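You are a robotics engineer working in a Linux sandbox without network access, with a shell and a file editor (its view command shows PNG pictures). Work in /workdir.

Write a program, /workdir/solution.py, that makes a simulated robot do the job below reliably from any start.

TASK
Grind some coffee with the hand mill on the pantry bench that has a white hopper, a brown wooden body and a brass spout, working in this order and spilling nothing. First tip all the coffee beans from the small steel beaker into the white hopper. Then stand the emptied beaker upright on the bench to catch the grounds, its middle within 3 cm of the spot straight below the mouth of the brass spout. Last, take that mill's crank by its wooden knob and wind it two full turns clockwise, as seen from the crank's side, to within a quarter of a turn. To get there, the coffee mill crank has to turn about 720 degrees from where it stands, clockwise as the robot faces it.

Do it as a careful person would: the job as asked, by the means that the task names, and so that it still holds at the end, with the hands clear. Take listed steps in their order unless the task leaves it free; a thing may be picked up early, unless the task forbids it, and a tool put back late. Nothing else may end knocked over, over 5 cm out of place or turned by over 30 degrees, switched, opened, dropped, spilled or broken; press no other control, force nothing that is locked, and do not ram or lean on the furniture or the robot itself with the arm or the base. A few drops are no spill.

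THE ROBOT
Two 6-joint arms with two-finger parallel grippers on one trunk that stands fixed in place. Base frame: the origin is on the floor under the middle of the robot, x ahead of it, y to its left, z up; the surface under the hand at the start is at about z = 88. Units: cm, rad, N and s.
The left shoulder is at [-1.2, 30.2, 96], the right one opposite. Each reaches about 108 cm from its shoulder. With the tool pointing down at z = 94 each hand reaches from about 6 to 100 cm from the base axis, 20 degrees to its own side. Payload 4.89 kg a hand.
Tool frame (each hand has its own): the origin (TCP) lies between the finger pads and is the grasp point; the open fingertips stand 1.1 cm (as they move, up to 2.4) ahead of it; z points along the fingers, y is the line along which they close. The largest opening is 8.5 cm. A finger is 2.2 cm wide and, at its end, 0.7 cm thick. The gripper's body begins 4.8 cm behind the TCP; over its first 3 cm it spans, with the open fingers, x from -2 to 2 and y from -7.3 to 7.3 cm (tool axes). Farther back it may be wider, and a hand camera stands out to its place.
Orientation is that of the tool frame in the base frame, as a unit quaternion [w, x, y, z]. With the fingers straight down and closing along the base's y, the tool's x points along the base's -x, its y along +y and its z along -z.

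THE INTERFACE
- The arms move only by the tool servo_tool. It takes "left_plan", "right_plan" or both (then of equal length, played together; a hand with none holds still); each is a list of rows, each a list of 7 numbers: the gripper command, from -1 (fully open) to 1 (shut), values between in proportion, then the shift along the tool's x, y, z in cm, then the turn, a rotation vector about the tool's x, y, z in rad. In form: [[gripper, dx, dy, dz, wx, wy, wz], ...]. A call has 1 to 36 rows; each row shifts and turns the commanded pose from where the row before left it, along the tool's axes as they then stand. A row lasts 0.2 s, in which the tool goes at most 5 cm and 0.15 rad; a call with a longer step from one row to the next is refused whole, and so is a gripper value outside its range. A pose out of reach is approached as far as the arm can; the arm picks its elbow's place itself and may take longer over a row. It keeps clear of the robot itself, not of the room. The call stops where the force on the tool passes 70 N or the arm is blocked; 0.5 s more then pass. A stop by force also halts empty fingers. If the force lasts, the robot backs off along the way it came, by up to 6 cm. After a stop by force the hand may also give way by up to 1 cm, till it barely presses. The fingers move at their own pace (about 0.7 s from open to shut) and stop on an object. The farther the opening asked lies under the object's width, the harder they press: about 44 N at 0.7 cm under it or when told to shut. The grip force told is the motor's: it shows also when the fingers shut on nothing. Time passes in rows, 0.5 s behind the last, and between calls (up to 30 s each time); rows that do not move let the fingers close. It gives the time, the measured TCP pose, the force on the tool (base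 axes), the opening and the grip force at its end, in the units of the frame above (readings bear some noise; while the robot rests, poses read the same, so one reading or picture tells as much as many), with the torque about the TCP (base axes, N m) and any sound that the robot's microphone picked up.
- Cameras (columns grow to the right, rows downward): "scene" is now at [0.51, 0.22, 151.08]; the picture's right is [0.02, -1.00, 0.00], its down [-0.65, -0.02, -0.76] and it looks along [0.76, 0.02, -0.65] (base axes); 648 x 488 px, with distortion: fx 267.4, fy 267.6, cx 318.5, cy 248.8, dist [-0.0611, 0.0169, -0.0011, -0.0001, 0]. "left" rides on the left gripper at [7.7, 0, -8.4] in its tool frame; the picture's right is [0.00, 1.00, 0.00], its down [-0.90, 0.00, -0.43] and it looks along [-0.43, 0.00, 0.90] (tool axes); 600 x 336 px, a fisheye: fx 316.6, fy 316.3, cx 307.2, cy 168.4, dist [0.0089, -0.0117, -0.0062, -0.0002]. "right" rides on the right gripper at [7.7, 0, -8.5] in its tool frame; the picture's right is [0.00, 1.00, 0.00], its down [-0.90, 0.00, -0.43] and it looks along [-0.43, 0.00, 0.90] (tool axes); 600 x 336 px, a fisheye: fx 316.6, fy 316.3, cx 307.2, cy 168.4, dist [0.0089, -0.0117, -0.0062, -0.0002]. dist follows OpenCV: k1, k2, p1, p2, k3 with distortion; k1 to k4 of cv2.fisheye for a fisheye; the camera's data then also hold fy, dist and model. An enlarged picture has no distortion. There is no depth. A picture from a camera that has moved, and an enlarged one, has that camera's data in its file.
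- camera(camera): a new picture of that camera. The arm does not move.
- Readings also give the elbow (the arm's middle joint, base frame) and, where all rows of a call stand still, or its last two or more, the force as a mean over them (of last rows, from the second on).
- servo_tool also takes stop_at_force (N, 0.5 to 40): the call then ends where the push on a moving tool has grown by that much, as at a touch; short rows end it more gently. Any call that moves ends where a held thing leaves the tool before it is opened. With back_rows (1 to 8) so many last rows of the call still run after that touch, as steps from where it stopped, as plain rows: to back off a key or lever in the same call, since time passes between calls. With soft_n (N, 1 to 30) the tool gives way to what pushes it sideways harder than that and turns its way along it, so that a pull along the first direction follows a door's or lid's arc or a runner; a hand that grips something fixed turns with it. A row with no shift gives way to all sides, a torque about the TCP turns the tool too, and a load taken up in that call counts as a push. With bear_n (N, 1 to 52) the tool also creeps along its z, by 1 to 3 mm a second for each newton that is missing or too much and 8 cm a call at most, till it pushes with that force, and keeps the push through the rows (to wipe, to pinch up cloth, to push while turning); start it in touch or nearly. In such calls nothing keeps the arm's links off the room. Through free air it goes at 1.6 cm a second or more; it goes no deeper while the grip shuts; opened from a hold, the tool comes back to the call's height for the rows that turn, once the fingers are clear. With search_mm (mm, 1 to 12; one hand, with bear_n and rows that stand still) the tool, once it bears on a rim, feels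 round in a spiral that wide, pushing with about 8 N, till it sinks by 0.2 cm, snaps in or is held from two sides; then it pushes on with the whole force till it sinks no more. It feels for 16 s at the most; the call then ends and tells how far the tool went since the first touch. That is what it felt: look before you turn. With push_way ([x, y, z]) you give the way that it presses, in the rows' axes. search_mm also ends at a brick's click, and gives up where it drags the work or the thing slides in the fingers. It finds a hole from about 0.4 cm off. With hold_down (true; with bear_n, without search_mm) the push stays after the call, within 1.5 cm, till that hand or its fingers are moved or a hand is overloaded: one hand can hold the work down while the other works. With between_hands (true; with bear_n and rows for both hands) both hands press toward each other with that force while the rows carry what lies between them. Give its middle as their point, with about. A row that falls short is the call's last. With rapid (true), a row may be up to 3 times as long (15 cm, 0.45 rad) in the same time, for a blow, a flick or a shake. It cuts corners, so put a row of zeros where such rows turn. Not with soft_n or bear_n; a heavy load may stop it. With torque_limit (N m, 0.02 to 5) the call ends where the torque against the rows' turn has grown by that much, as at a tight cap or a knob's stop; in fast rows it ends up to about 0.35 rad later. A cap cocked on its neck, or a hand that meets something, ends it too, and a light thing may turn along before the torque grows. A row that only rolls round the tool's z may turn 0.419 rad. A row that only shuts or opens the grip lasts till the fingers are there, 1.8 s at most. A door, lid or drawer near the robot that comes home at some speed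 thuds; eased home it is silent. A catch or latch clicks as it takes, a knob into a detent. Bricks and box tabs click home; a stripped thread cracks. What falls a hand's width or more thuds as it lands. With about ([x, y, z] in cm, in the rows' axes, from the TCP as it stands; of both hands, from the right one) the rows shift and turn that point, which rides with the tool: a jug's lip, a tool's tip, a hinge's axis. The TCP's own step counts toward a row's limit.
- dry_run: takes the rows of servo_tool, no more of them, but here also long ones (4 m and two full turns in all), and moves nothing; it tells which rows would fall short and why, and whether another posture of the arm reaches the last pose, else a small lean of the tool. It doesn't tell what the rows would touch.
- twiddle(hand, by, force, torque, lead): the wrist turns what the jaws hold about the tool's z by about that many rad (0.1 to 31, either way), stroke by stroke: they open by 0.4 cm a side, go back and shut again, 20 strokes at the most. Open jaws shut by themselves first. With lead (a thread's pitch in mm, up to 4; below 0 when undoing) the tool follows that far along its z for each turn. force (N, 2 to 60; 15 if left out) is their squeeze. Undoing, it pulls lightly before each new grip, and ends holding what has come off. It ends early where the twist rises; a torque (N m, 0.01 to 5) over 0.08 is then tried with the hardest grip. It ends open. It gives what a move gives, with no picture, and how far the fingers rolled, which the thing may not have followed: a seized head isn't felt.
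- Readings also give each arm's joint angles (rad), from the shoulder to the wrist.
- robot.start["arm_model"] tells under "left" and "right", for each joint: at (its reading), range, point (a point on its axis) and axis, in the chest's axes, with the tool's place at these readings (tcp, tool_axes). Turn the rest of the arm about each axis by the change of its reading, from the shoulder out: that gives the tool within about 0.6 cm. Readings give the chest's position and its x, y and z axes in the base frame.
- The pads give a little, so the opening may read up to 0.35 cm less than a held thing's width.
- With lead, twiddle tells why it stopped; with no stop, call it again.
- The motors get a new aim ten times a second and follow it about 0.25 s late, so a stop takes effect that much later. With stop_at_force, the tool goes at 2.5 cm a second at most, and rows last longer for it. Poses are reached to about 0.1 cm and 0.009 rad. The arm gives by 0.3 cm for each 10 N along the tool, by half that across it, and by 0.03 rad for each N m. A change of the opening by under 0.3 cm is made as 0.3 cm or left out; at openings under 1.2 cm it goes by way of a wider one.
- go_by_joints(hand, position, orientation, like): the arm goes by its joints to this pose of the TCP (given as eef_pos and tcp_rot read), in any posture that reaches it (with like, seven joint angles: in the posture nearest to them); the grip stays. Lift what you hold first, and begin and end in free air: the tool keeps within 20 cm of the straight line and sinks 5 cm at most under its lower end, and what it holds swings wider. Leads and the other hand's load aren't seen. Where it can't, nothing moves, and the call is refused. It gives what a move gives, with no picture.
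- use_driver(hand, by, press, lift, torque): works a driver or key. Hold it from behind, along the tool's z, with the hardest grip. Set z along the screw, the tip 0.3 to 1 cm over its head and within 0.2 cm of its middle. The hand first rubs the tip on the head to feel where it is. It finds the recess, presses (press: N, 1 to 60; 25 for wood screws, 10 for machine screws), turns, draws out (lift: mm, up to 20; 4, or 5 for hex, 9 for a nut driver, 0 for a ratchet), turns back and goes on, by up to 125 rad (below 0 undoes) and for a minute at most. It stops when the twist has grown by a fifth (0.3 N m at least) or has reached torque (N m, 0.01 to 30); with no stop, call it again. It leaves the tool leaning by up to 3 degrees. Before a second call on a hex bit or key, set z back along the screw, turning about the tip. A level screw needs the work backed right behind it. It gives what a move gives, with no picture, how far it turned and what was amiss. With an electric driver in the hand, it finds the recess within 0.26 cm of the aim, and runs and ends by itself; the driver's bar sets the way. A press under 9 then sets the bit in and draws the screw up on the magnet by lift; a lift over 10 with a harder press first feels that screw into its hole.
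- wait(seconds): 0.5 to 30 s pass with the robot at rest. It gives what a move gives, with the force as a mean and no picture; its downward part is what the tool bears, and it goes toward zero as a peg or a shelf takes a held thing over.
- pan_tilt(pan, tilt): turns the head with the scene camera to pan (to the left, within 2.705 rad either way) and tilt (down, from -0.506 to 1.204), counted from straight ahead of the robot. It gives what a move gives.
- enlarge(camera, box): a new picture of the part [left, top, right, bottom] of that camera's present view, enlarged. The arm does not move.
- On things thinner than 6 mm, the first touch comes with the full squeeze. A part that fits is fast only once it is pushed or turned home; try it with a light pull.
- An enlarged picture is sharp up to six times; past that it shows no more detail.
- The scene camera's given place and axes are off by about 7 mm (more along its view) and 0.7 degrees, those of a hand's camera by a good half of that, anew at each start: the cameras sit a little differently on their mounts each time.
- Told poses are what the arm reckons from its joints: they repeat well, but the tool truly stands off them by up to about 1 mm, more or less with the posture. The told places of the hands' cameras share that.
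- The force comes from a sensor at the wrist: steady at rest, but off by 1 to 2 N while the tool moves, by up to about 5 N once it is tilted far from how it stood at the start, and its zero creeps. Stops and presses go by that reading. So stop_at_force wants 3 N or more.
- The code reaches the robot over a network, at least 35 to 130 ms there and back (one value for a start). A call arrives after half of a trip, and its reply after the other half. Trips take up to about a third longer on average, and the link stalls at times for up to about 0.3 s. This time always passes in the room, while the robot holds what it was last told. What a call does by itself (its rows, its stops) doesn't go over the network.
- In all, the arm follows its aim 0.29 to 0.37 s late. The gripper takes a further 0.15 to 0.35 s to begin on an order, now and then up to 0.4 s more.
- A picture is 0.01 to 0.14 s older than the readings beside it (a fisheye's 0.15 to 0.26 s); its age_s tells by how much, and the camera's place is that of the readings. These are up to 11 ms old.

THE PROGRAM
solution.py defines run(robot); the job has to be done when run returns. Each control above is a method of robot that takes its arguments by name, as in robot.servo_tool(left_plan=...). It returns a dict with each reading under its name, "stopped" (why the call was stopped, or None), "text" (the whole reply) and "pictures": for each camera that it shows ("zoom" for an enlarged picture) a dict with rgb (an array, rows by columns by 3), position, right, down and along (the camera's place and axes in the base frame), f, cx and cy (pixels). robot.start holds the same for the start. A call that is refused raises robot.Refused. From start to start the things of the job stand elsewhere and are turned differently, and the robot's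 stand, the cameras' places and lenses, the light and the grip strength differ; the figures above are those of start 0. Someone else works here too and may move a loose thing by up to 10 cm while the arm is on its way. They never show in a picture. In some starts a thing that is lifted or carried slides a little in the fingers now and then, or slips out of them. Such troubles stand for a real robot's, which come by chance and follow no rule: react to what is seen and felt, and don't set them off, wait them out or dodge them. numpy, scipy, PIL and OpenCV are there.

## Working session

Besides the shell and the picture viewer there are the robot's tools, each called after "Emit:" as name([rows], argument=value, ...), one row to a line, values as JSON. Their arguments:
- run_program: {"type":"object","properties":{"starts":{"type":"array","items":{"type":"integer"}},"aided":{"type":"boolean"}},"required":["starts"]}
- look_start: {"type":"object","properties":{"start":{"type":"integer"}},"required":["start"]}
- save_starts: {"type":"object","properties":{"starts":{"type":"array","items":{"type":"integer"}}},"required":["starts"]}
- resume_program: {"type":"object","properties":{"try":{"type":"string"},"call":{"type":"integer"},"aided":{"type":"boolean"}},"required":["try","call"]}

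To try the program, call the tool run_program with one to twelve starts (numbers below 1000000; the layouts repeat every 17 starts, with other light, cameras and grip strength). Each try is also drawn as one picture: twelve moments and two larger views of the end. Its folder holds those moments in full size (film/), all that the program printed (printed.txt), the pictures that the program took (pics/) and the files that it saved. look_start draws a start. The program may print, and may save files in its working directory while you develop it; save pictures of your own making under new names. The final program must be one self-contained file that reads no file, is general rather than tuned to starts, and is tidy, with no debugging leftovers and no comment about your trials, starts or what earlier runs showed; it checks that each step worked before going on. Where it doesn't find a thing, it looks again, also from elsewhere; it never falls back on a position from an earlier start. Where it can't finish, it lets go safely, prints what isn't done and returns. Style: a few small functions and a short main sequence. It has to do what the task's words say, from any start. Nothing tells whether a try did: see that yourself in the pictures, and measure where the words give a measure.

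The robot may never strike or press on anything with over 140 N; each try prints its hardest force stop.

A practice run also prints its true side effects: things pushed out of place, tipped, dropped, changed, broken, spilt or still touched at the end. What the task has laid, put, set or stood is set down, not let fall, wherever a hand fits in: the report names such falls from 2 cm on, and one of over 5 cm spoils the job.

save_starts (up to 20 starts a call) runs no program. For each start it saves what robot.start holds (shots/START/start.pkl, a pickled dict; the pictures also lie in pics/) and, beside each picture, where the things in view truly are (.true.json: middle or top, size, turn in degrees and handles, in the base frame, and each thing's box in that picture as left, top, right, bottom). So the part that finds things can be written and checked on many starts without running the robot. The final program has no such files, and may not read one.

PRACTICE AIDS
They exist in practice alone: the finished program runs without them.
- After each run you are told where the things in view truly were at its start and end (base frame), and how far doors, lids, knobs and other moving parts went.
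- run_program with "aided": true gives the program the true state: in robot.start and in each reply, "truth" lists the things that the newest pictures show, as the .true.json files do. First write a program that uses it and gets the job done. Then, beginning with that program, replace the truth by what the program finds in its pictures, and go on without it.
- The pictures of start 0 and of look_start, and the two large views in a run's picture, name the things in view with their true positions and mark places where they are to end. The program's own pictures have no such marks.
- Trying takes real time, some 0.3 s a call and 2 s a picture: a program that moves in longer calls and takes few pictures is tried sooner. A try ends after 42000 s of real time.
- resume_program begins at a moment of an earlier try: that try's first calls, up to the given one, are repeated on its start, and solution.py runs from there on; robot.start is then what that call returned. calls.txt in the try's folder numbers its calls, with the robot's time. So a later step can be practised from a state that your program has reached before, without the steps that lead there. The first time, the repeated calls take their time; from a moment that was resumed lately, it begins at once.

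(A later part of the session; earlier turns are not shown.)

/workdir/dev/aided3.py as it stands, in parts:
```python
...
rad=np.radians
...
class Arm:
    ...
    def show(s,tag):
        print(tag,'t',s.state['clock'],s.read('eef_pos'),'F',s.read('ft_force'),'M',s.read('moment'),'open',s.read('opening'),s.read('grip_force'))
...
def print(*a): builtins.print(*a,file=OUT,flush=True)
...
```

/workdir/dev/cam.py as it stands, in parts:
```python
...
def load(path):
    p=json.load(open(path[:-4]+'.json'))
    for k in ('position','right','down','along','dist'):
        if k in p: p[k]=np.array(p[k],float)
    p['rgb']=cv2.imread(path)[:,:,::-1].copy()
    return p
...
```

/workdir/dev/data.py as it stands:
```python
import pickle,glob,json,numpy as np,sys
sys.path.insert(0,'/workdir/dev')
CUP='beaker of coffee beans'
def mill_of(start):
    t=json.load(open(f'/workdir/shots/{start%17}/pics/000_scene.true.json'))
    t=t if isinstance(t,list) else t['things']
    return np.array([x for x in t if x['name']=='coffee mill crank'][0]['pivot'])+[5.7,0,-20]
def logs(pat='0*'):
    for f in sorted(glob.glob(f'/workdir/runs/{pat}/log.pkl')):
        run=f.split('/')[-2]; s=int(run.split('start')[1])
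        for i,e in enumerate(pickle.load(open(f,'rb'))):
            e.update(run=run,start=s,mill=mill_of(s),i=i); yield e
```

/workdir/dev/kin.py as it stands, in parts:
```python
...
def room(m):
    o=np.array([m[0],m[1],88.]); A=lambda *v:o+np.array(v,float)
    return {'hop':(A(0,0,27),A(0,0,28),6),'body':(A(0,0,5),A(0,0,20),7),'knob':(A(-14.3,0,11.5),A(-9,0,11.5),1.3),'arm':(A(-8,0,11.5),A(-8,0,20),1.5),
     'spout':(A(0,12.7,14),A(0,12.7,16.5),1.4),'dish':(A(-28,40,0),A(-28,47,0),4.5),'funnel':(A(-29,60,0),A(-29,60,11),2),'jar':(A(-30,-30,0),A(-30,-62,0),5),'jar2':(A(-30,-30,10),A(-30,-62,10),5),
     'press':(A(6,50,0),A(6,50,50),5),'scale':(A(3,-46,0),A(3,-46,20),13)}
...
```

```bash
cd /workdir; cat > dev/main.py <<'E'
"""Grinds coffee: tips the beans into the hopper, stands the beaker under the spout and winds the crank twice round.

The left hand works the beaker, the right hand the crank. Lengths are in cm, angles in rad. `mill` is the point of the
bench under the hopper. A beaker's pose is six numbers: the middle of its mouth, and its axis from foot to mouth.
"""
from collections import namedtuple

import cv2
import numpy as np
from scipy.ndimage import map_coordinates
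from scipy.spatial.transform import Rotation


class Mishap(Exception):
    """A step went wrong and may be tried again."""


class Unfinished(Exception):
    """The job can't be taken further."""


# ---------------------------------------------------------------- shapes

def unit(v):
    return v / np.linalg.norm(v, axis=-1, keepdims=True)


def wrap(angle, span=2 * np.pi):
    return (angle + span / 2) % span - span / 2


def heading(yaw):
    return np.array([np.cos(yaw), np.sin(yaw), 0])


def turn(vector):
    return Rotation.from_rotvec(vector).as_matrix()


def turn_between(axes, goal):
    return Rotation.from_matrix(axes.T @ goal).as_rotvec()


def facing(yaw, pitch, roll=0.0):
    """Tool axes that point along yaw and down by pitch, with the camera on top at no roll."""
    z, y = heading(yaw) * np.cos(pitch) - UP * np.sin(pitch), np.cross(heading(yaw), UP)
    return np.stack([np.cross(y, z), y, z], 1) @ turn([0, 0, roll])


def between(start, goal, shares):
    way = turn_between(start[1], goal[1])
    return [(start[0] + (goal[0] - start[0]) * share, start[1] @ turn(way * share)) for share in shares]


def grid(*ranges):
    return np.stack(np.meshgrid(*ranges), -1).reshape(-1, len(ranges))


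def block(*spans):
    return grid(*[np.linspace(low, high, 2 + int((high - low) / 1.6)) for low, high in spans])


def line(*corners):
    return np.vstack([np.linspace(a, b, 8, endpoint=False) for a, b in zip(corners, corners[1:])] + [corners[-1]])


def arc(middle, radius, u, v, turns=1.0):
    angles = np.linspace(0, 2 * np.pi * turns, int(28 * turns) + 1)[:, None]
    return middle + radius * (np.cos(angles) * u + np.sin(angles) * v)


AHEAD, LEFT, UP = np.eye(3)
BENCH = 88.0
RIM, FOOT, HEIGHT = 3.35, 2.95, 8.5       # the beaker's radii and height
HOPPER, HOPPER_RADIUS = 32 * UP, 5.8      # places on the mill count from `mill`
UNDER_SPOUT = 12.7 * LEFT
HUB, CRANK = np.array([-13.2, 0, 20]), 8.5  # the knob's circle
FREE_PLACE = np.array([-22, 9, 0])
MILL_BOXES = np.array([
    [[-6.5, -5.5, 0], [6.7, 5.5, 1]], [[-2.5, -2.5, 0], [2.5, 2.5, 13]], [[-5.8, -5.8, 12.4], [5.8, 5.8, 32]],
    [[-9.5, -1.2, 10], [-5, 1.2, 22]], [[-15.6, -1.3, 10.2], [-9, 1.3, 12.8]], [[-1.5, 5, 13], [1.5, 14.2, 19]],
    [[14, -99, 0], [99, 99, 99]]])        # foot, column, body and hopper, crank, knob, spout, the room behind
HAND = np.vstack([block((-1.1, 1.1), (-4.7, 4.7), (-2, 1.8)), block((-1.9, 1.9), (-6.5, 6.5), (-5, -2.2)),
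                  block((-1.5, 1.5), (-7, 7), (-9, -4)), block((-5.6, 10), (-2.5, 2.5), (-13, -7.5)),
                  block((-4, 4), (-4, 4), (-28, -13))])
PITCH = np.radians(12)                    # of the hand that holds the beaker upright
HELD = np.r_[2.7 * facing(0, PITCH)[2] - 0.75 * facing(0, PITCH)[0], facing(0, PITCH)[2]]  # its pose in that hand
OPEN, SHUT = -1, 1


def beaker_points(pose):
    mouth, axis = pose[:3], unit(pose[3:])
    u = unit(np.cross(axis, np.eye(3)[np.abs(axis).argmin()]))
    return np.vstack([arc(mouth - s * HEIGHT * axis, RIM + s * (FOOT - RIM), u, np.cross(axis, u)) for s in (0, 0.5, 1)])


def middle_of(pose):
    return pose[:3] - HEIGHT / 2 * unit(pose[3:])


def knob_at(angle):
    """The knob's place from the hub, at an angle clockwise from straight down."""
    return CRANK * (np.sin(angle) * LEFT - np.cos(angle) * UP)


# ---------------------------------------------------------------- seeing

class View:
    """A picture with its camera: tells what is seen at points of the room."""

    def __init__(self, picture):
        self.camera = picture
        self.eye = np.array(picture["position"], float)
        self.axes = np.array([picture[key] for key in ("right", "down", "along")])
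        rgb = np.log(cv2.GaussianBlur(picture["rgb"].astype("f4"), (0, 0), 1) + 10)
        light, warmth = rgb.mean(2), rgb[..., 0] - rgb[..., 2]
        pale = light > np.median(light)
        self.light, self.warmth = light - np.median(light[pale]), warmth - np.median(warmth[pale])
        self.plain = np.where((np.abs(self.warmth) < 0.35) & (self.light > -1), self.light, np.nan)

    def pixels(self, points):
        cam = self.camera
        x, y, z = np.moveaxis((points - self.eye) @ self.axes.T, -1, 0)
        r = np.hypot(x, y) + 1e-9
        if cam.get("model") == "fisheye":
            t, dist = np.minimum(np.arctan2(r, z), 1.5), cam["dist"]
        else:
            t, dist = np.minimum(r / np.maximum(z, 1e-6), 2), cam.get("dist", [0, 0])[:2]
        scale = t * np.polyval([*dist[::-1], 1], t * t) / r
        return np.stack([cam["cy"] + cam.get("fy", cam["f"]) * y * scale, cam["cx"] + cam["f"] * x * scale])

    def at(self, layer, points):
        return map_coordinates(layer, self.pixels(points), order=1)

    def step(self, layer, curve, width):
        """The rise of a layer from one side of a curve to the other, piece by piece."""
        ends = self.pixels(curve)
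        middle, way = (ends[..., 1:] + ends[..., :-1]) / 2, np.diff(ends)
        size = np.maximum(1.2, width * self.camera["f"] / np.linalg.norm(curve[..., 1:, :] - self.eye, axis=-1))
        across = np.stack([way[1], -way[0]]) * size / (np.hypot(*way) + 1e-9)
        outer, inner = (map_coordinates(layer, middle + s * across, order=1, cval=np.nan) for s in (1, -1))
        return np.nan_to_num(outer - inner)


def fit(score, view, guess, ways, counts, width=0.8):
    """Searches from a guess in steps along the given ways, coarse to fine. Gives the best score and its pose."""
    for scale in (1, 0.5, 0.25, 0.12):
        poses = guess + scale * grid(*[np.arange(-n, n + 1) for n in counts]) @ np.array(ways)
        guess, counts = poses[score(view, poses[:, None], width * scale).argmax()], [2] * len(ways)
    return score(view, guess[None, None], width / 3)[0], guess


def mill_score(view, mill, width):
    """How well the black foot, the brown body with its dark ring and the brass spout show at this place."""
    foot = line([-6.3, 5.4, 0.4], [-6.3, -5.4, 0.4], [6.7, -5.4, 0.4], [6.7, 5.4, 0.4], [-6.3, 5.4, 0.4])
    body = line([-4.5, 4.9, 23], [-4.5, 4.9, 14.5], [-5.2, 5.7, 12.7], [-5.2, -5.7, 12.7], [-4.5, -4.9, 14.5], [-4.5, -4.9, 23])
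    spout = line([0, 14.1, 17.3], [0, 13.8, 13], [-0.8, 11.6, 13], [0, 11.3, 15.3], [0, 6, 16.6])
    edges = [(view.light, foot, 0.4), (view.warmth, body, -0.2), (view.warmth, spout, -0.2),
             (view.warmth, arc([-4.8, 0, 20], 4, UP, LEFT), 0.2)]
    return sum(weight * np.tanh(2 * view.step(layer, mill + curve, width)).mean(-1) for layer, curve, weight in edges)


def mouth_score(view, pose, width):
    """How much darker it is inside the beaker's rim than outside."""
    mouth, axis = pose[..., :3], unit(pose[..., 3:])
    side = unit(np.cross(axis, view.eye - mouth))
    return np.tanh(view.step(view.light, arc(mouth, RIM, np.cross(side, axis), side), width) / 0.3).mean(-1)


def beaker_score(view, pose, width):
    mouth, axis = pose[..., :3], unit(pose[..., 3:])
    foot, sight = mouth - HEIGHT * axis, unit(view.eye - mouth)
    side = unit(np.cross(axis, sight))
    near = np.cross(side, axis)
    facing = np.sum(axis * sight, -1, keepdims=True)
    out = np.sign(facing) * near
    top, bottom = arc(mouth, RIM, side, -out, 0.5), arc(foot, FOOT, -side, out, 0.5)
    flanks = [np.linspace(a[:, -1], b[:, 0], 10, axis=1) for a, b in ((top, bottom), (bottom, top))]
    outline = np.concatenate([view.step(view.plain, part, width) for part in (top, bottom, *flanks)], -1)
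    wall = np.concatenate([arc(mouth - depth * axis, FOOT, side, near, 0.5)[:, 2:-2:2] for depth in (2, 4.5, 7)], 1)
    return (np.tanh(np.abs(outline) / 0.1).mean(-1) - 1.5 * np.isnan(view.at(view.plain, wall)).mean(-1)
            + np.clip(4 * facing[:, 0, 0], 0, 1) * (mouth_score(view, pose, width) - 0.3))


def knob_score(view, pose, width):
    """How well the wooden knob and its steel arm show. A pose is the hub and the crank's angle."""
    hub, way = pose[..., :3], knob_at(pose[..., 3:])
    knob = hub + way + np.linspace(-1.5, 2, 5)[:, None] * AHEAD
    side = unit(np.cross(AHEAD, view.eye - knob))
    beside = np.maximum(*(view.at(view.warmth, knob + s * side) for s in (-2, 2)))
    steel = hub + 4 * AHEAD + np.linspace(0.3, 0.7, 5)[:, None] * way
    return (view.at(view.warmth, knob) - np.maximum(beside, 0) / 2 - np.abs(view.at(view.warmth, steel))).mean(-1)


def see_mill(view, around, reach):
    score, mill = fit(mill_score, view, around, [AHEAD, LEFT], [reach, reach])
    return mill if score > 0.3 else None


def postures(place):
    """The beaker upright, upside down and lying all ways round at a place of the bench, with the ways to vary each."""
    shifts = list(np.eye(6)[:2])
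    yield np.r_[place + HEIGHT * UP, UP], shifts
    yield np.r_[place, -UP], shifts
    for yaw in np.radians(np.arange(0, 360, 15)):
        axis, swivel = heading(yaw) + 0.05 * UP, 0.15 * heading(yaw + np.pi / 2)
        yield np.r_[place + (RIM + FOOT) / 2 * UP + HEIGHT / 2 * axis, axis], shifts + [np.r_[HEIGHT / 2 * swivel, swivel]]


def see_beaker(view, around, reach):
    place = np.array([*around[:2], BENCH])
    score, pose = max((fit(beaker_score, view, guess, ways, [reach, reach, 0][:len(ways)]) for guess, ways in postures(place)),
                      key=lambda found: found[0])
    return pose if score > 0.6 else None


def see_in_hand(arm):
    """The pose, in the tool's frame, of the beaker whose mouth is before the hand's camera."""
    view, (position, axes) = arm.look(), arm.pose()
    x, y, z = axes.T
    ways = [np.r_[0.25 * x, 0, 0, 0], np.r_[0.25 * y, 0, 0, 0], np.r_[0.25 * z, 0, 0, 0], np.r_[0, 0, 0, 0.07 * z]]
    score, pose = fit(mouth_score, view, np.r_[position + axes @ HELD[:3], axes @ HELD[3:]], ways, [9, 2, 6, 3], 0.15)
    if score < 0.2:
        raise Mishap("the beaker's mouth isn't seen between the fingers")
    return np.r_[(pose[:3] - position) @ axes, unit(pose[3:]) @ axes]


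def holds_beans(arm):
    held, view, (position, axes) = see_in_hand(arm), arm.look(), arm.pose()
    floor = arc(held[:3] - (HEIGHT - 0.5) * held[3:], 2, np.cross(LEFT, held[3:]), LEFT)
    return False


# ---------------------------------------------------------------- moving

class Arm:
    def __init__(self, robot, side):
        self.robot, self.side, self.sign = robot, side, 1 if side == "left" else -1
        self.base = np.array([6, 42 * self.sign, 96])
        self.reply, self.jaws, self.holding = robot.start, OPEN, False

    def read(self, name):
        return np.array(self.reply[f"{self.side}_{name}"], float)

    def pose(self):
        return self.read("eef_pos"), Rotation.from_quat(np.roll(self.read("tcp_rot"), -1)).as_matrix()

    def look(self):
        return View(self.robot.camera(camera=self.side)["pictures"][self.side])

    def bearing(self, point):
        return np.arctan2(point[1] - self.base[1], point[0] - self.base[0])

    def joints(self, position, axes, level):
        """The joint angles for a pose, with the wrist turned over if the hand is to work level. None if it's awkward."""
        wrist, flip = position - 24.2 * axes[:, 2] - self.base, -1 if level else 1
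        if np.hypot(*wrist[:2]) < 18:
            return None
        pan = np.arctan2(wrist[1], wrist[0]) + self.sign * np.arcsin(13.4 / np.hypot(*wrist[:2]))
        out, side = heading(pan), heading(pan + np.pi / 2)
        link = flip * unit(np.cross(axes[:, 2], side))
        r, h = (wrist - 10 * link) @ out, (wrist - 10 * link)[2]
        elbow = np.arccos(np.clip((r * r + h * h - 42.5 ** 2 - 39.2 ** 2) / (2 * 42.5 * 39.2), -1, 1))
        lift = np.arctan2(r, h) - np.arctan2(39.2 * np.sin(elbow), 42.5 + 39.2 * np.cos(elbow))
        bend = wrap(lift + elbow + np.arctan2(link[2], link @ out) - 1.8) + 1.8
        swerve = np.arccos(-self.sign * axes[:, 2] @ side)
        roll = self.sign * np.arctan2(np.cross(link, axes[:, 0]) @ axes[:, 2], -link @ axes[:, 0])
        if 0.4 < elbow < 2.6 and -1 < bend < 4.3 and 0.45 < swerve < (2.35 if level else 2.6) and abs(roll) < 3:
            return [float(q) for q in (-self.sign * pan, lift, 0, elbow, bend, flip * swerve, roll)]

    def send(self, control, **arguments):
        """Makes a call that moves, and raises Mishap unless it ends as asked."""
        try:
            self.reply = getattr(self.robot, control)(**arguments)
        except self.robot.Refused as refusal:
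            raise Mishap(f"a move was refused: {refusal}") from None
        stopped = self.reply["stopped"]
        if self.holding and (self.read("opening") < self.holding - 0.8 or "left the tool" in (stopped or "")):
            self.holding = False
            raise Mishap(f"the {self.side} hand lost its hold")
        if stopped and "stop_at_force" not in arguments:
            raise Mishap(stopped)
        return stopped

    def follow(self, poses, start=None, **options):
        """Goes through the poses, one a row. Tells whether a touch ended it."""
        for first in range(0, len(poses), 36):
            path = [start or self.pose()] + poses[first:first + 36]
            rows = [[self.jaws, *((b[0] - a[0]) @ a[1]).tolist(), *turn_between(a[1], b[1]).tolist()] for a, b in zip(path, path[1:])]
            if self.send("servo_tool", **{f"{self.side}_plan": rows}, **options):
                return True
            if np.linalg.norm(self.pose()[0] - path[-1][0]) > 2:
                raise Mishap(f"the {self.side} hand fell short of its aim")
        return False

    def move(self, position, axes=None, pace=3.0, **options):
        """Goes straight to a pose, easing in and out, at up to `pace` cm a row."""
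        start = self.pose()
        axes = start[1] if axes is None else axes
        rows = max(np.linalg.norm(position - start[0]) / pace, np.linalg.norm(turn_between(start[1], axes)) / 0.13, 0.5)
        shares = (1 - np.cos(np.linspace(0, np.pi, 1 + int(np.ceil(rows * np.pi / 2)))[1:])) / 2
        return self.follow(between(start, (position, axes), shares), **options)

    def swing(self, position, axes, level=True):
        orientation = np.roll(Rotation.from_matrix(axes).as_quat(), 1)
        self.send("go_by_joints", hand=self.side, position=position.tolist(), orientation=orientation.tolist(),
                  like=self.joints(position, axes, level))

    def grip(self, jaws):
        self.jaws, self.holding = jaws, False
        self.send("servo_tool", **{f"{self.side}_plan": [[jaws, 0, 0, 0, 0, 0, 0]]})

    def close_on(self, width):
        self.grip(SHUT)
        if abs(self.read("opening") - width) > 0.6:
            raise Mishap(f"the {self.side} hand missed its hold")
        self.holding = float(self.read("opening"))


# ---------------------------------------------------------------- planning

Site = namedtuple("Site", "mill overview")
Route = namedtuple("Route", "hover high near grasp lifted carried level upright")


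def hover_pose(arm, mill):
    """A pose in free air before the mill, where the arm may change its posture."""
    position = np.array([max(mill[0] - 26, 45), mill[1] + 14, BENCH + 44])
    return position, facing(arm.bearing(position) + 0.15, PITCH)


def resting(held, axes, place):
    """Where the tool is when the beaker that it holds rests on a place of the bench."""
    shift = -axes @ middle_of(held)
    shift[2] = -(beaker_points(held) @ axes[2]).min()
    return place + shift


def strikes(points, mill):
    points = points - mill
    inside = (points[:, None] > MILL_BOXES[:, 0] - 0.8) & (points[:, None] < MILL_BOXES[:, 1] + 0.8)
    return inside.all(-1).any() or points[:, 2].min() < 0.2


def crowding(points, overview):
    """How many of the points may lie within the coloured things on the bench; the lowest count most."""
    coloured = [np.abs(overview.at(overview.warmth, p)) > 0.6 for p in (points, points * [1, 1, 0] + (BENCH + 1) * UP)]
    return np.sum(coloured[0] * coloured[1] * np.exp((BENCH + 4 - points[:, 2]) / 2))


def grasps(arm, beaker):
    """Ways to take the beaker as it rests: the point between the pads, yaw, pitch and how roundabout it is."""
    axis, middle, out = beaker[3:], middle_of(beaker), arm.bearing(beaker)
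    for swerve in np.radians(np.arange(-180, 180, 15)):
        if axis[2] > 0.5:
            axes = facing(out + swerve, PITCH)
            yield beaker[:3] - axes @ HELD[:3], out + swerve, PITCH, 3 * abs(swerve - 0.1)
            for pitch in (np.pi / 2, 1.0):
                yield middle + 1.8 * UP, out + swerve, pitch, abs(wrap(swerve, np.pi)) - 3 * pitch + 5
        elif axis[2] < -0.5:
            yield middle + 2.2 * UP, out + swerve, 2.1, abs(swerve)
    if abs(axis[2]) < 0.5:
        for swerve, pitch in grid([0, -0.15, 0.15, np.pi], [np.pi / 2 + PITCH, 1.35, 1.05, 0.8]):
            yaw = np.arctan2(axis[1], axis[0]) + swerve
            yield middle - 1.5 * np.sign(np.cos(pitch)) * heading(yaw) - 0.5 * UP, yaw, pitch, abs(np.sin(swerve)) + abs(np.cos(pitch))


def make_route(arm, mill, beaker, point, yaw, pitch):
    """The poses from the hover to a grasp, and on to the free place with the beaker."""
    axes, level, hover = facing(yaw, pitch), pitch == PITCH, hover_pose(arm, mill)
    held = np.r_[(beaker[:3] - point) @ axes, unit(beaker[3:]) @ axes]
    near = point + (8 * UP - 7 * heading(yaw) if level else -10 * axes[:, 2])
    end = facing(yaw, pitch - 1.5) if beaker[5] < -0.5 else axes
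    end = facing(arm.bearing(mill + FREE_PLACE) + 0.2, PITCH) if level else end
    return held, Route(hover if level else (hover[0], axes), (near + 15 * UP, axes), (near, axes), (point, axes), (point + 2.5 * UP, axes),
                       (resting(held, end, mill + FREE_PLACE) + 2.5 * UP, end), level, held[3:] @ HELD[3:] > 0.96)


def passable(arm, mill, held, route):
    for leg in range(5):
        body = HAND if leg < 4 else np.vstack([HAND, beaker_points(held)])
        for position, axes in between(route[leg], route[leg + 1], np.linspace(0, 1, 12)):
            if arm.joints(position, axes, route.level) is None or strikes(position + body @ axes.T, mill):
                return False
    return True


def plan(arm, site, beaker):
    """The handiest route to the beaker that the arm can follow without touching the mill."""
    detour = 10 if np.linalg.norm((middle_of(beaker) - site.mill - FREE_PLACE)[:2]) > 4 else 1000
    options = []
    for point, yaw, pitch, cost in grasps(arm, beaker):
        held, route = make_route(arm, site.mill, beaker, point, yaw, pitch)
        options.append((cost + detour * (not route.upright) + crowding(point + HAND @ route.grasp[1].T, site.overview), held, route))
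    for _, held, route in sorted(options, key=lambda option: option[0]):
        if passable(arm, site.mill, held, route):
            return held, route
    raise Unfinished("the hand can't get at the beaker")


# ---------------------------------------------------------------- finding

def find_mill(robot):
    """Gives the mill's place and the head camera's view in which it was found."""
    picture = robot.start["pictures"]["scene"]
    for pan in (0, 0.6, -0.6, None):
        view = View(picture)
        mill = see_mill(view, np.array([70, 0, BENCH]), 45)
        if mill is not None:
            return mill, view
        if pan is not None:
            robot.pan_tilt(pan=pan, tilt=0.7)
            picture = robot.camera(camera="scene")["pictures"]["scene"]
    raise Unfinished("the mill wasn't found")


def aligned(view, mill):
    """Takes out the camera's own error, by the mill as it shows in the view."""
    seen = see_mill(view, mill, 5)
    if seen is not None:
        view.eye += mill - seen
    return view


def park(arm):
    arm.swing(np.array([52, 32 * arm.sign, BENCH + 52]), facing(-0.2 * arm.sign, 0.35))


def views_of_bench(robot, arm, mill):
    place = mill + FREE_PLACE
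    park(arm)
    robot.pan_tilt(pan=float(np.arctan2(place[1], place[0])), tilt=0.8)
    wide = View(robot.camera(camera="scene")["pictures"]["scene"])
    rows, columns = wide.pixels(mill + grid([-36, 6], [-14, 32], [0, 24]))
    height, width = wide.light.shape
    box = [max(columns.min(), 0), max(rows.min(), 0), min(columns.max(), width), min(rows.max(), height)]
    yield View(robot.enlarge(camera="scene", box=[int(edge) for edge in box])["pictures"]["zoom"])
    yield wide
    for yaw in (-0.7, -0.2):
        arm.move(np.array([max(place[0] - 10, 40), place[1] + 10, BENCH + 42]), facing(yaw, 0.6))
        yield arm.look()


def find_beaker(robot, arm, mill):
    for view in views_of_bench(robot, arm, mill):
        beaker = see_beaker(aligned(view, mill), mill + FREE_PLACE, 32)
        if beaker is not None:
            return beaker
    raise Unfinished("the beaker wasn't found")


# ---------------------------------------------------------------- the beaker

def approach(arm, site, beaker):
    """Brings the open fingers before the beaker, following it if it is seen elsewhere. Gives its hold and route."""
    last = None
    for _ in range(4):
        held, route = plan(arm, site, beaker)
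        if last is None or last.level != route.level or np.linalg.norm(turn_between(last.near[1], route.near[1])) > 0.6:
            if last is not None:
                arm.move(*last.high)
                arm.move(*last.hover)
            arm.swing(*route.hover, route.level)
            arm.move(*route.high)
        elif np.linalg.norm(last.near[0] - route.near[0]) < 1.5:
            return held, route
        else:
            arm.move(*last.high)
            arm.move(*route.high)
        arm.move(*route.near)
        beaker, last = see_beaker(arm.look(), middle_of(beaker), 12), route
        if beaker is None:
            break
    raise Mishap("the beaker isn't where it was seen")


def set_down(arm, position):
    """Lowers the beaker till it touches the bench, and opens."""
    arm.move(position + UP, pace=1.5)
    arm.move(position - 1.5 * UP, pace=0.3, stop_at_force=4)
    arm.grip(OPEN)


def pick_up(arm, site, beaker):
    """Takes the beaker so that it is upright in the level hand; if need be, first moves it to the free place."""
    for _ in range(4):
        held, route = approach(arm, site, beaker)
        arm.move(*route.near)
        if arm.move(*route.grasp, pace=0.8, stop_at_force=10):
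            raise Mishap("the hand met something on its way to the beaker")
        if route.upright and np.linalg.norm((see_in_hand(arm) - held)[:3]) > 1.5:
            raise Mishap("the beaker isn't between the fingers")
        arm.close_on(2 * RIM - 0.2)
        arm.move(*route.lifted, pace=1)
        arm.move(*route.carried, pace=2)
        position, axes = route.carried
        if not route.upright:
            set_down(arm, position - 2.5 * UP)
            arm.move(position - 8 * axes[:, 2])
            beaker = np.r_[position - 2.5 * UP + axes @ held[:3], axes @ held[3:]]
        arm.move(route.hover[0])
        if route.upright:
            if not route.level:
                arm.swing(*hover_pose(arm, site.mill))
            return
    raise Mishap("the beaker couldn't be brought upright")


def pour_pose(mill, held, axes):
    """The tool's pose that has the beaker's lip just over the hopper, with the hand and the beaker clear of its rim."""
    axis = axes @ held[3:]
    flow = unit(axis * [1, 1, 0])
    lip = axes @ held[:3] + RIM * np.cross(np.cross(UP, flow), axis)
    body = np.vstack([HAND @ axes.T - lip, -np.linspace(0, HEIGHT, 30)[:, None] * axis]) - 1.2 * flow
    beyond = np.maximum(0, np.hypot(body[:, 0], body[:, 1]) - HOPPER_RADIUS - 0.4)
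    height = max(1.2, (0.8 - body[:, 2] - 2 * beyond).max())
    return mill + HOPPER + height * UP - 1.2 * flow - lip, axes


def pour(arm, mill):
    """Rolls the beaker over above the hopper, slowly while the beans run, and rights it again."""
    held, yaw = see_in_hand(arm), arm.bearing(mill)

    def poses(pitch, degrees):
        return [pour_pose(mill, held, facing(yaw, pitch, roll)) for roll in np.radians(degrees)]

    pitch = next((p for p in np.radians(np.arange(25, -16, -5)) if all(arm.joints(*pose, True) for pose in poses(p, [30, 60, 90, 120]))), None)
    if pitch is None:
        raise Unfinished("the hopper is out of reach")
    arm.move(*poses(pitch, [30])[0], pace=2)
    for first, last, step in ((30, 75, 3), (75, 100, 1.5), (100, 120, 0.75), (120, 145, 1.5)):
        held = see_in_hand(arm) if first <= 100 else held
        arm.follow(poses(pitch, np.arange(first + step, last + 0.01, step)))
    arm.follow(poses(pitch, np.arange(140, 29, -5)))
    arm.move(*hover_pose(arm, mill), pace=2)


def stand_under_spout(arm, site):
    """Sets the beaker down under the spout and takes the hand away. Gives the beaker's pose as it is then seen."""
    spot = site.mill + UNDER_SPOUT
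    _, route = plan(arm, site, np.r_[spot + HEIGHT * UP, UP])
    for place, axes, pace in ((site.mill + FREE_PLACE, route.carried[1], 2.5), (spot, route.grasp[1], 2)):
        arm.move(resting(see_in_hand(arm), axes, place) + 2.5 * UP, axes, pace)
    set_down(arm, resting(see_in_hand(arm), route.grasp[1], spot))
    arm.move(*route.near, pace=1.5)
    beaker = see_beaker(arm.look(), spot, 8)
    arm.move(*route.high)
    arm.move(*route.hover)
    return beaker


def stands_under_spout(beaker, mill):
    return beaker is not None and beaker[5] > 0.9 and np.linalg.norm((beaker[:3] - mill - UNDER_SPOUT)[:2]) < 2


def let_go(arm, mill):
    """Sets down what the left hand still holds, opens it and takes it up out of the way."""
    if arm.holding:
        position, axes = arm.pose()
        rest = resting(HELD, axes, mill + FREE_PLACE)
        arm.move(np.array([*rest[:2], position[2] + 1]), pace=2)
        set_down(arm, rest)
    arm.grip(OPEN)
    position, axes = arm.pose()
    hover = hover_pose(arm, mill)[0]
    if np.linalg.norm(position - hover) > 10:
        arm.move(position - 6 * axes[:, 2] + 3 * UP, pace=1.5)
        arm.move(np.array([*arm.pose()[0][:2], max(position[2], BENCH + 28)]))
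        arm.move(hover)


def fill_and_place(robot, arm, site, beaker, done):
    """Pours the beans and stands the beaker under the spout, starting over from wherever a mishap leaves it."""
    for _ in range(8):
        try:
            pick_up(arm, site, find_beaker(robot, arm, site.mill) if beaker is None else beaker)
            while "pour" not in done:
                pour(arm, site.mill)
                if not holds_beans(arm):
                    done.add("pour")
            beaker = stand_under_spout(arm, site)
            if stands_under_spout(beaker, site.mill):
                done.add("place")
                return park(arm)
        except Mishap as mishap:
            print(f"Trying again: {mishap}")
            let_go(arm, site.mill)
            beaker = None
    raise Unfinished("the beaker kept getting away")


# ---------------------------------------------------------------- the crank

def look_at_crank(arm, mill):
    """Gives the hub's place and the crank's angle, as seen from before the mill."""
    arm.move(mill + HUB - 12 * AHEAD + 4 * UP, facing(0, 0))
    view = arm.look()
    seen = see_mill(view, mill, 3)
    hub = (mill if seen is None else (mill + 2 * seen) / 3) + HUB
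    score, pose = fit(knob_score, view, np.r_[hub, 0], [[0, 0, 0, 0.05]], [63])
    if score < 0.3:
        raise Mishap("the knob isn't seen")
    return hub, pose[3]


def wind_strokes(arm, hub, angle, goal):
    """Takes the knob and winds it to the goal, rolling the hand back for a new grip at each half turn. Yields the angle reached."""
    roll = wrap(angle, np.pi)
    arm.move(hub + knob_at(angle) - 7 * AHEAD, facing(0, 0, roll))
    if arm.move(hub + knob_at(angle), pace=0.8, stop_at_force=10):
        raise Mishap("the hand met something on its way to the knob")
    while angle < goal - 0.02:
        idle, aim = arm.read("ft_force"), arm.pose()
        arm.close_on(2.5)
        while (sweep := min(np.pi / 4, np.pi / 2 - roll, goal - angle)) > 0.01:
            poses = [(hub + knob_at(angle + a), facing(0, 0, roll + a)) for a in np.linspace(0, sweep, 10)[1:]]
            arm.follow(poses, start=aim)
            aim, angle, roll, outward = poses[-1], angle + sweep, roll + sweep, unit(knob_at(angle + sweep))
            hub = hub + 0.01 * ((arm.read("ft_force") - idle) @ outward) * outward
            yield angle
        arm.grip(-0.3)
        if angle < goal - 0.02:
            arm.follow([(hub + knob_at(angle), facing(0, 0, a)) for a in np.linspace(roll, roll - np.pi, 12)[1:]])
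            roll -= np.pi


def back_off(arm):
    arm.grip(OPEN)
    arm.move(arm.pose()[0] - 7 * AHEAD, pace=1.5)


def wind(arm, mill):
    """Winds the crank two turns clockwise, and looks at where it has come to."""
    arm.swing(np.array([max(mill[0] - 27, 42), mill[1], BENCH + 40]), facing(0.2, 0.2))
    hub, angle = look_at_crank(arm, mill)
    goal = angle + 4 * np.pi
    for _ in range(4):
        try:
            for angle in wind_strokes(arm, hub, angle, goal):
                pass
        except Mishap as mishap:
            print(f"Trying again: {mishap}")
        back_off(arm)
        hub, seen = look_at_crank(arm, mill)
        angle += wrap(seen - angle)
        if abs(angle - goal) < 0.4:
            return
    raise Unfinished(f"the crank stands {np.degrees(goal - angle):.0f} degrees short")


def run(robot):
    left, right, done = Arm(robot, "left"), Arm(robot, "right"), set()
    try:
        mill, overview = find_mill(robot)
        right.move(np.array([32, -42, BENCH + 52]))
        left.swing(*hover_pose(left, mill))
        seen = see_mill(left.look(), mill, 5)
        site = Site(seen, aligned(overview, seen))
        fill_and_place(robot, left, site, see_beaker(site.overview, site.mill + FREE_PLACE, 32), done)
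        wind(right, site.mill)
        right.move(np.array([max(mill[0] - 27, 42), mill[1] - 12, BENCH + 42]), facing(0.2, 0.2))
    except (Mishap, Unfinished) as trouble:
        print(f"Not done: {trouble}")
E
cat > dev/t4.py <<'E'
import sys,time; sys.path.insert(0,'dev')
from data import *; import main as M; from main import *
np.set_printoptions(precision=2,suppress=True,linewidth=200)
class Rb: pass
def setup(s):
    r=Rb(); r.start=pickle.load(open(f'shots/{s}/start.pkl','rb')); m=mill_of(s)
    return Arm(r,'left'),Site(m,aligned(View(r.start['pictures']['scene']),m))
def info(arm,site,b):
    try: held,r=plan(arm,site,b)
    except Unfinished: return 'NONE'
    z=r.grasp[1][:,2]; y=r.grasp[1][:,1]; yaw=np.arctan2(y[0],-y[1])
    return f"{'L' if r.level else 'T'}{'+' if r.upright else '-'} dyaw {np.degrees(wrap(yaw-arm.bearing(b))):4.0f} crowd {crowding(r.grasp[0]+HAND@r.grasp[1].T,site.overview):.1f}"
if __name__=='__main__':
  for s in range(17):
    arm,site=setup(s); t=time.time(); b=see_beaker(site.overview,site.mill+FREE_PLACE,32)
    T=json.load(open(f'shots/{s}/pics/000_scene.true.json')); T=T if isinstance(T,list) else T['things']; c=[x for x in T if x['name']==CUP][0]['centre']
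    yaw=arm.bearing(site.mill)
    pit=next((p for p in np.arange(25,-16,-5) if all(arm.joints(*pour_pose(site.mill,HELD,facing(yaw,np.radians(p),r)),True) for r in np.radians([30,60,90,120]))),None)
    print(s,(middle_of(b)-c)[:2],info(arm,site,b),'| free',info(arm,site,np.r_[site.mill+FREE_PLACE+HEIGHT*UP,UP]),'| spot',info(arm,site,np.r_[site.mill+UNDER_SPOUT+HEIGHT*UP,UP]),'| pitch',pit,round(time.time()-t,1))
  print(arm.joints(np.array([52,32,140.]),facing(-.2,.35),True))
E
python3 dev/t4.py
```

```text
0 [-0.23  0.25] T- dyaw -180 crowd 0.0 | free L+ dyaw    0 crowd 0.0 | spot NONE | pitch 20 2.4
1 [-0.42  0.38] L+ dyaw   30 crowd 3.4 | free L+ dyaw    0 crowd 0.0 | spot NONE | pitch 15 2.4
2 [ 0.68 -0.25] L+ dyaw   15 crowd 1.1 | free L+ dyaw    0 crowd 0.0 | spot NONE | pitch 10 2.3
3 [0.05 0.02] L+ dyaw    0 crowd 0.0 | free L+ dyaw    0 crowd 0.0 | spot NONE | pitch 0 2.3
4 [-0.37  0.  ] L+ dyaw    0 crowd 0.3 | free L+ dyaw    0 crowd 0.0 | spot NONE | pitch 20 2.3
5 [-0.35  0.17] L+ dyaw   15 crowd 0.0 | free L+ dyaw    0 crowd 0.0 | spot NONE | pitch 15 2.3
6 [ 0.   -0.17] L+ dyaw    0 crowd 0.0 | free L+ dyaw    0 crowd 0.0 | spot NONE | pitch 20 2.4
7 [-0.43  0.48] L+ dyaw    0 crowd 0.0 | free L+ dyaw    0 crowd 0.0 | spot NONE | pitch 20 2.4
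8 [-0.72  0.58] L+ dyaw   15 crowd 0.0 | free L+ dyaw    0 crowd 0.0 | spot NONE | pitch 10 2.2
9 [-0.63 -0.3 ] L+ dyaw    0 crowd 0.0 | free L+ dyaw    0 crowd 0.0 | spot NONE | pitch 25 2.3
10 [-0.2  -0.17] L+ dyaw   30 crowd 0.0 | free L+ dyaw    0 crowd 0.0 | spot NONE | pitch 25 2.2
11 [ 0.43 -0.07] L+ dyaw   15 crowd 0.0 | free L+ dyaw    0 crowd 0.0 | spot NONE | pitch 15 2.3
12 [ 0.65 -0.2 ] L+ dyaw    0 crowd 0.3 | free L+ dyaw    0 crowd 0.0 | spot NONE | pitch 25 2.3
13 [-0.25  0.4 ] L+ dyaw    0 crowd 0.4 | free L+ dyaw    0 crowd 0.0 | spot NONE | pitch 20 2.4
14 [-0.13 -0.12] L+ dyaw    0 crowd 0.0 | free L+ dyaw    0 crowd 0.0 | spot NONE | pitch 20 2.3
15 [-0.35  0.52] L+ dyaw   30 crowd 0.3 | free L+ dyaw    0 crowd 0.0 | spot NONE | pitch 20 2.4
16 [0.68 0.06] L+ dyaw   30 crowd 0.3 | free L+ dyaw    0 crowd 0.0 | spot NONE | pitch 15 2.3
[-0.355653457004023, -0.22338346288426114, 0.0, 1.2575145800730052, -0.942484532269195, -1.0523655158214205, -0.20977668695192886]
```

```bash
cd /workdir; python3 - <<'E'
s=open('dev/main.py').read()
s=s.replace("""HAND = np.vstack([block((-1.1, 1.1), (-4.7, 4.7), (-2, 1.8)), block((-1.9, 1.9), (-6.5, 6.5), (-5, -2.2)),
                  block((-1.5, 1.5), (-7, 7), (-9, -4)), block((-5.6, 10), (-2.5, 2.5), (-13, -7.5)),
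                  block((-4, 4), (-4, 4), (-28, -13))])""","""HAND = np.vstack([block((-1.1, 1.1), (3.3, 4.8), (-2, 1.8)), block((-1.1, 1.1), (-4.8, -3.3), (-2, 1.8)),
                  block((-1.9, 1.9), (-6.5, 6.5), (-5, -2.2)), block((-1.5, 1.5), (-7, 7), (-9, -4)),
                  block((-5.6, 10), (-2.5, 2.5), (-13, -7.5)), block((-4, 4), (-4, 4), (-28, -13))])""")
s=s.replace("(8 * UP - 7 * heading(yaw) if level","(7 * UP - 8 * heading(yaw) if level")
open('dev/main.py','w').write(s)
E
python3 dev/t4.py; cat > dev/t5.py <<'E'
import sys; sys.path.insert(0,'dev')
from t4 import *
for s in map(int,sys.argv[1:]):
    arm,site=setup(s); print('start',s,site.mill)
    for y in range(28,-17,-4):
        row=''
        for x in range(-34,7,4):
            p=site.mill+[x,y,0]; ps=[g for g,w in postures(p)]; out=''
            for g in ps[:2]+ps[2::4]:
                if strikes(beaker_points(g)+[0,0,.5],site.mill+[0,0,0]): out+='#'; continue
                i=info(arm,site,g); out+='X' if i=='NONE' else '+' if i[1]=='+' else '.'
            row+=out+' '
        print(f'{y:3d}',row,flush=True)
E
time python3 dev/t5.py 3
```

```text
0 [-0.23  0.25] T- dyaw -180 crowd 0.0 | free L+ dyaw    0 crowd 0.0 | spot L+ dyaw    0 crowd 0.0 | pitch 20 2.1
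1 [-0.42  0.38] L+ dyaw   30 crowd 3.4 | free L+ dyaw    0 crowd 0.0 | spot L+ dyaw    0 crowd 0.0 | pitch 15 2.0
2 [ 0.68 -0.25] L+ dyaw   15 crowd 1.1 | free L+ dyaw    0 crowd 0.0 | spot L+ dyaw    0 crowd 0.0 | pitch 10 2.2
3 [0.05 0.02] L+ dyaw    0 crowd 0.0 | free L+ dyaw    0 crowd 0.0 | spot L+ dyaw    0 crowd 0.0 | pitch 0 2.3
4 [-0.37  0.  ] L+ dyaw    0 crowd 0.3 | free L+ dyaw    0 crowd 0.0 | spot L+ dyaw    0 crowd 0.0 | pitch 20 2.2
5 [-0.35  0.17] L+ dyaw   15 crowd 0.0 | free L+ dyaw    0 crowd 0.0 | spot L+ dyaw    0 crowd 0.0 | pitch 15 2.2
6 [ 0.   -0.17] L+ dyaw    0 crowd 0.0 | free L+ dyaw    0 crowd 0.0 | spot L+ dyaw   15 crowd 0.2 | pitch 20 2.1
7 [-0.43  0.48] L+ dyaw    0 crowd 0.0 | free L+ dyaw    0 crowd 0.0 | spot L+ dyaw    0 crowd 0.0 | pitch 20 2.1
8 [-0.72  0.58] L+ dyaw   15 crowd 0.0 | free L+ dyaw    0 crowd 0.0 | spot L+ dyaw    0 crowd 0.0 | pitch 10 2.0
9 [-0.63 -0.3 ] L+ dyaw    0 crowd 0.0 | free L+ dyaw    0 crowd 0.0 | spot L+ dyaw    0 crowd 0.0 | pitch 25 2.0
10 [-0.2  -0.17] L+ dyaw   30 crowd 0.0 | free L+ dyaw    0 crowd 0.0 | spot L+ dyaw    0 crowd 0.0 | pitch 25 2.1
11 [ 0.43 -0.07] L+ dyaw   15 crowd 0.0 | free L+ dyaw    0 crowd 0.0 | spot L+ dyaw    0 crowd 0.0 | pitch 15 2.1
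12 [ 0.65 -0.2 ] L+ dyaw    0 crowd 0.3 | free L+ dyaw    0 crowd 0.0 | spot L+ dyaw    0 crowd 0.2 | pitch 25 2.1
13 [-0.25  0.4 ] L+ dyaw    0 crowd 0.4 | free L+ dyaw    0 crowd 0.0 | spot L+ dyaw    0 crowd 0.0 | pitch 20 2.1
14 [-0.13 -0.12] L+ dyaw    0 crowd 0.0 | free L+ dyaw    0 crowd 0.0 | spot L+ dyaw    0 crowd 0.0 | pitch 20 2.0
15 [-0.35  0.52] L+ dyaw   30 crowd 0.3 | free L+ dyaw    0 crowd 0.0 | spot L+ dyaw    0 crowd 0.0 | pitch 20 2.1
16 [0.68 0.06] L+ dyaw   30 crowd 0.3 | free L+ dyaw    0 crowd 0.0 | spot L+ dyaw    0 crowd 0.0 | pitch 15 2.1
[-0.355653457004023, -0.22338346288426114, 0.0, 1.2575145800730052, -0.942484532269195, -1.0523655158214205, -0.20977668695192886]
start 3 [ 80. -10.  88.]
 28 +..++++. +..++++. +..++++. +..++++. +..++++. +..++++. +..++++. +..++++. +..++++. +..X++X. +X.X++X. 
 24 +..++++. +..++++. +..++++. +..++++. +..++++. +..++++. +..++++. +..++++. +X.+++.. +X.X++X. +X.X+.X. 
 20 +..++++. +..++++. +..++++. +..++++. +..++++. +..++++. +..++++. +..+++.. +X.X++X. +X.X+.X. +XXX.XX. 
 16 +..++++. +..++++. +..++++. +..++++. +..++++. +..++++. +..++++. +..X++.. +XXX.XX. +XXXXXXX +XXXXXXX 
 12 +..++++. +..++++. +..++++. +..++++. +..++++. +..++++. +X.X++.. +X.X++X. +XXXXXXX +XXXXXXX XXXXXXXX 
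  8 +..++++. +..++++. +..++++. +..++++. +X.+++.. +X.++... +X#X##X# ######## ######## ######## ######## 
  4 +..++++. +..++++. +..++++. +X.++++. XX..+... XXXX.XX. ###X##X# ######## ######## ######## ######## 
  0 +..++++. +..++++. +..++++. +X..+++. XX.X..X. XXXXXXXX ######## ######## ######## ######## ######## 
 -4 +..++++. +..++++. +..++++. +X.X+++. XX.XX.XX XXXXXXXX ####X##X ######## ######## ######## ######## 
 -8 +..++++. +..++++. +..X++X. +X.X++X. XX.XX+XX XX.XX.XX XX##X##X ######## ######## ######## ######## 
-12 +..+++.. +..+++.. +..X++X. +X.X++X. +X.XX+XX XX.XX.XX XX.XXXXX XXXXXXXX XXXXXXXX XXXXXXXX XXXXXXXX 
-16 +..+++.. +..+++.. +..X++X. +X.X+.X. +X.XX.XX XX.XX.XX XX.XX.XX XXXXXXXX XXXXXXXX XXXXXXXX XXXXXXXX 
real	0m48.754s
user	0m48.859s
sys	0m0.052s
```

```bash
cd /workdir; cat > dev/hook.py <<'E'


# ======================= practice only =======================
import builtins, inspect, pickle, traceback
np.set_printoptions(precision=2, suppress=True, linewidth=200)
OUT = open("out.txt", "w"); LOGF = open("log2.pkl", "wb"); ST = {"clock": 0}
CUP = "beaker of coffee beans"
def print(*a): builtins.print(f"{ST['clock']:6.1f}", *a, file=OUT, flush=True)
class Proxy:
    def __init__(s, robot): s.r = robot; s.start = robot.start; s.Refused = robot.Refused; ST["clock"] = robot.start["clock"]; ST["truth"] = {t["name"]: t for t in robot.start.get("truth", [])}
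    def __getattr__(s, name):
        def call(**k):
            r = getattr(s.r, name)(**k); ST["clock"] = r.get("clock", ST["clock"]); ST["reply"] = r
            who = [f.function for f in inspect.stack(0)[1:7] if f.function not in ("look", "send", "follow", "move", "<genexpr>")]
            if r.get("stopped"): print("STOP", who[0], r["stopped"][:90], np.array(r["left_eef_pos"]), np.array(r["right_eef_pos"]))
            if name in ("camera", "enlarge"):
                ST["truth"] = {t["name"]: t for t in r.get("truth", [])}; cam = "zoom" if name == "enlarge" else k["camera"]; h = "right" if cam == "right" else "left"
                pickle.dump(dict(tag=who[0], who=who, cam=cam, pic=r["pictures"][cam], truth=ST["truth"], clock=ST["clock"], p=np.array(r[h + "_eef_pos"]),
                                 R=Rotation.from_quat(np.roll(r[h + "_tcp_rot"], -1)).as_matrix(), opening=r[h + "_opening"]), LOGF); LOGF.flush()
            return r
        return call
def kind(b): return "none" if b is None else ("U" if b[5] > .9 else "D" if b[5] < -.9 else "L%d" % np.degrees(np.arctan2(b[4], b[3]))) + " " + str(middle_of(b))
def wrapf(name, show):
    f = globals()[name]
    def g(*a, **k):
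        r = f(*a, **k); t = show(r, *a)
        if t: print(name, inspect.stack(0)[1].function, t)
        return r
    globals()[name] = g
def tcup(): t = ST["truth"].get(CUP); return "" if t is None else f"| true {t['centre']} tilt {t['tilt']} yaw {t['yaw']}"
wrapf("see_beaker", lambda r, v, *a: f"{kind(r)} {0 if r is None else beaker_score(v, r[None, None], .27)[0]:.2f} {tcup()}")
wrapf("see_mill", lambda r, *a: None)
wrapf("plan", lambda r, *a: f"level {r[1].level} upright {r[1].upright} z {r[1].grasp[1][:, 2]}")
wrapf("see_in_hand", lambda r, arm: f"{r - HELD} " + ("" if CUP not in ST["truth"] else f"err {middle_of(r) - (ST['truth'][CUP]['centre'] - arm.pose()[0]) @ arm.pose()[1]}"))
wrapf("look_at_crank", lambda r, *a: f"{r[0]} {np.degrees(r[1]):.0f} | true {[ST['truth'].get('coffee mill crank', {}).get(k) for k in ('pivot', 'now')]}")
_ws = wind_strokes
def wind_strokes(arm, *a):
    F = []
    for x in _ws(arm, *a): F.append(int(np.linalg.norm(arm.read("ft_force")))); yield x
    print("crank forces", F)
_run = run
def run(robot):
    try: _run(Proxy(robot))
    except Exception: print(traceback.format_exc())
    print("end")
E
cat dev/main.py dev/hook.py > solution.py
```

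```text
(no output)
```

Emit:
run_program(starts=[1,3], aided=true)

```text
start 1: the program ran to its end; ended at 9 s after 3 calls; force stops 0; side effects: none; picture: runs/013_start1/film.png
truly, at the start (base frame, cm): beaker of coffee beans middle [47.8, 27.0, 92.3], turned -36.0 degrees; coffee mill middle [75.0, -0.8, 104.0], turned -90.0 degrees; coffee mill spout top [75.0, 7.7, 88.0], turned -90.0 degrees; coffee mill crank middle [64.3, -5.0, 102.2], turned to 0.0 degrees (shut 0.0, open 360.0)
truly, at the end (base frame, cm): beaker of coffee beans middle [47.8, 27.0, 92.3], turned -36.0 degrees; coffee mill middle [75.0, -0.8, 104.0], turned -90.0 degrees; coffee mill spout top [75.0, 7.7, 88.0], turned -90.0 degrees; coffee mill crank middle [64.3, -5.0, 102.2], turned to 0.0 degrees (shut 0.0, open 360.0); lid middle [45.0, -35.0, 100.4], turned -90.0 degrees; lid middle [45.0, -50.0, 100.4], turned -90.0 degrees; burger press lever middle [81.0, 40.2, 123.0], turned to 0.0 degrees (shut 0.0, open 100.0)
truly, parts that move: coffee mill crank turns from 0 (shut) to 360 (open) degrees: 0 at the start, 0 to 0 on the way, 0 at the end; burger press lever turns from 0 (shut) to 100 (open) degrees: 0 at the start, 0 to 0 on the way, 0 at the end

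start 3: the program ran to its end; ended at 8 s after 3 calls; force stops 0; side effects: none; picture: runs/013_start3/film.png
truly, at the start (base frame, cm): beaker of coffee beans middle [56.2, 7.1, 92.3], turned -138.0 degrees; coffee mill middle [80.0, -5.8, 104.0], turned -90.0 degrees; coffee mill spout top [80.0, 2.7, 88.0], turned -90.0 degrees; coffee mill crank middle [69.3, -10.0, 102.2], turned to 0.0 degrees (shut 0.0, open 360.0)
truly, at the end (base frame, cm): beaker of coffee beans middle [56.2, 7.1, 92.3], turned -138.0 degrees; coffee mill middle [80.0, -5.8, 104.0], turned -90.0 degrees; coffee mill spout top [80.0, 2.7, 88.0], turned -90.0 degrees; coffee mill crank middle [69.3, -10.0, 102.2], turned to 0.0 degrees (shut 0.0, open 360.0); lid middle [50.0, -40.0, 100.4], turned -90.0 degrees
truly, parts that move: coffee mill crank turns from 0 (shut) to 360 (open) degrees: 0 at the start, 0 to 0 on the way, 0 at the end
```

```bash
cd /workdir; for s in 1 3; do echo == $s; cut -c1-200 runs/013_start$s/out.txt; done
```

```text
== 1
   8.4 Traceback (most recent call last):
  File "solution.py", line 706, in run
    try: _run(Proxy(robot))
         ~~~~^^^^^^^^^^^^^^
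  File "solution.py", line 657, in run
    seen = see_mill(left.look(), mill, 5)
                    ~~~~~~~~~^^
  File "solution.py", line 249, in look
    return View(self.robot.camera(camera=self.side)["pictures"][self.side])
                ~~~~~~~~~~~~~~~~~^^^^^^^^^^^^^^^^^^
  File "solution.py", line 681, in call
    pickle.dump(dict(tag=who[0], who=who, cam=cam, pic=r["pictures"][cam], truth=ST["truth"], clock=ST["clock"], p=np.array(r[h + "_eef_pos"]),
                                                                                                                            ~^^^^^^^^^^^^^^^^
KeyError: 'left_eef_pos'

   8.4 end
== 3
   7.7 Traceback (most recent call last):
  File "solution.py", line 706, in run
    try: _run(Proxy(robot))
         ~~~~^^^^^^^^^^^^^^
  File "solution.py", line 657, in run
    seen = see_mill(left.look(), mill, 5)
                    ~~~~~~~~~^^
  File "solution.py", line 249, in look
    return View(self.robot.camera(camera=self.side)["pictures"][self.side])
                ~~~~~~~~~~~~~~~~~^^^^^^^^^^^^^^^^^^
  File "solution.py", line 681, in call
    pickle.dump(dict(tag=who[0], who=who, cam=cam, pic=r["pictures"][cam], truth=ST["truth"], clock=ST["clock"], p=np.array(r[h + "_eef_pos"]),
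                                                                                                                            ~^^^^^^^^^^^^^^^^
KeyError: 'left_eef_pos'

   7.7 end
```

```bash
cd /workdir; python3 - <<'E'
s=open('dev/hook.py').read()
s=s.replace('ST["reply"] = r\n','ST["reply"] = r if "left_eef_pos" in r else ST.get("reply", s.start); q = ST["reply"]\n')
s=s.replace('np.array(r[h + "_eef_pos"])','np.array(q[h + "_eef_pos"])').replace('r[h + "_tcp_rot"]','q[h + "_tcp_rot"]').replace('opening=r[h','opening=q[h')
open('dev/hook.py','w').write(s)
E
cat dev/main.py dev/hook.py > solution.py; wc -l dev/main.py
```

```text
663 dev/main.py
```

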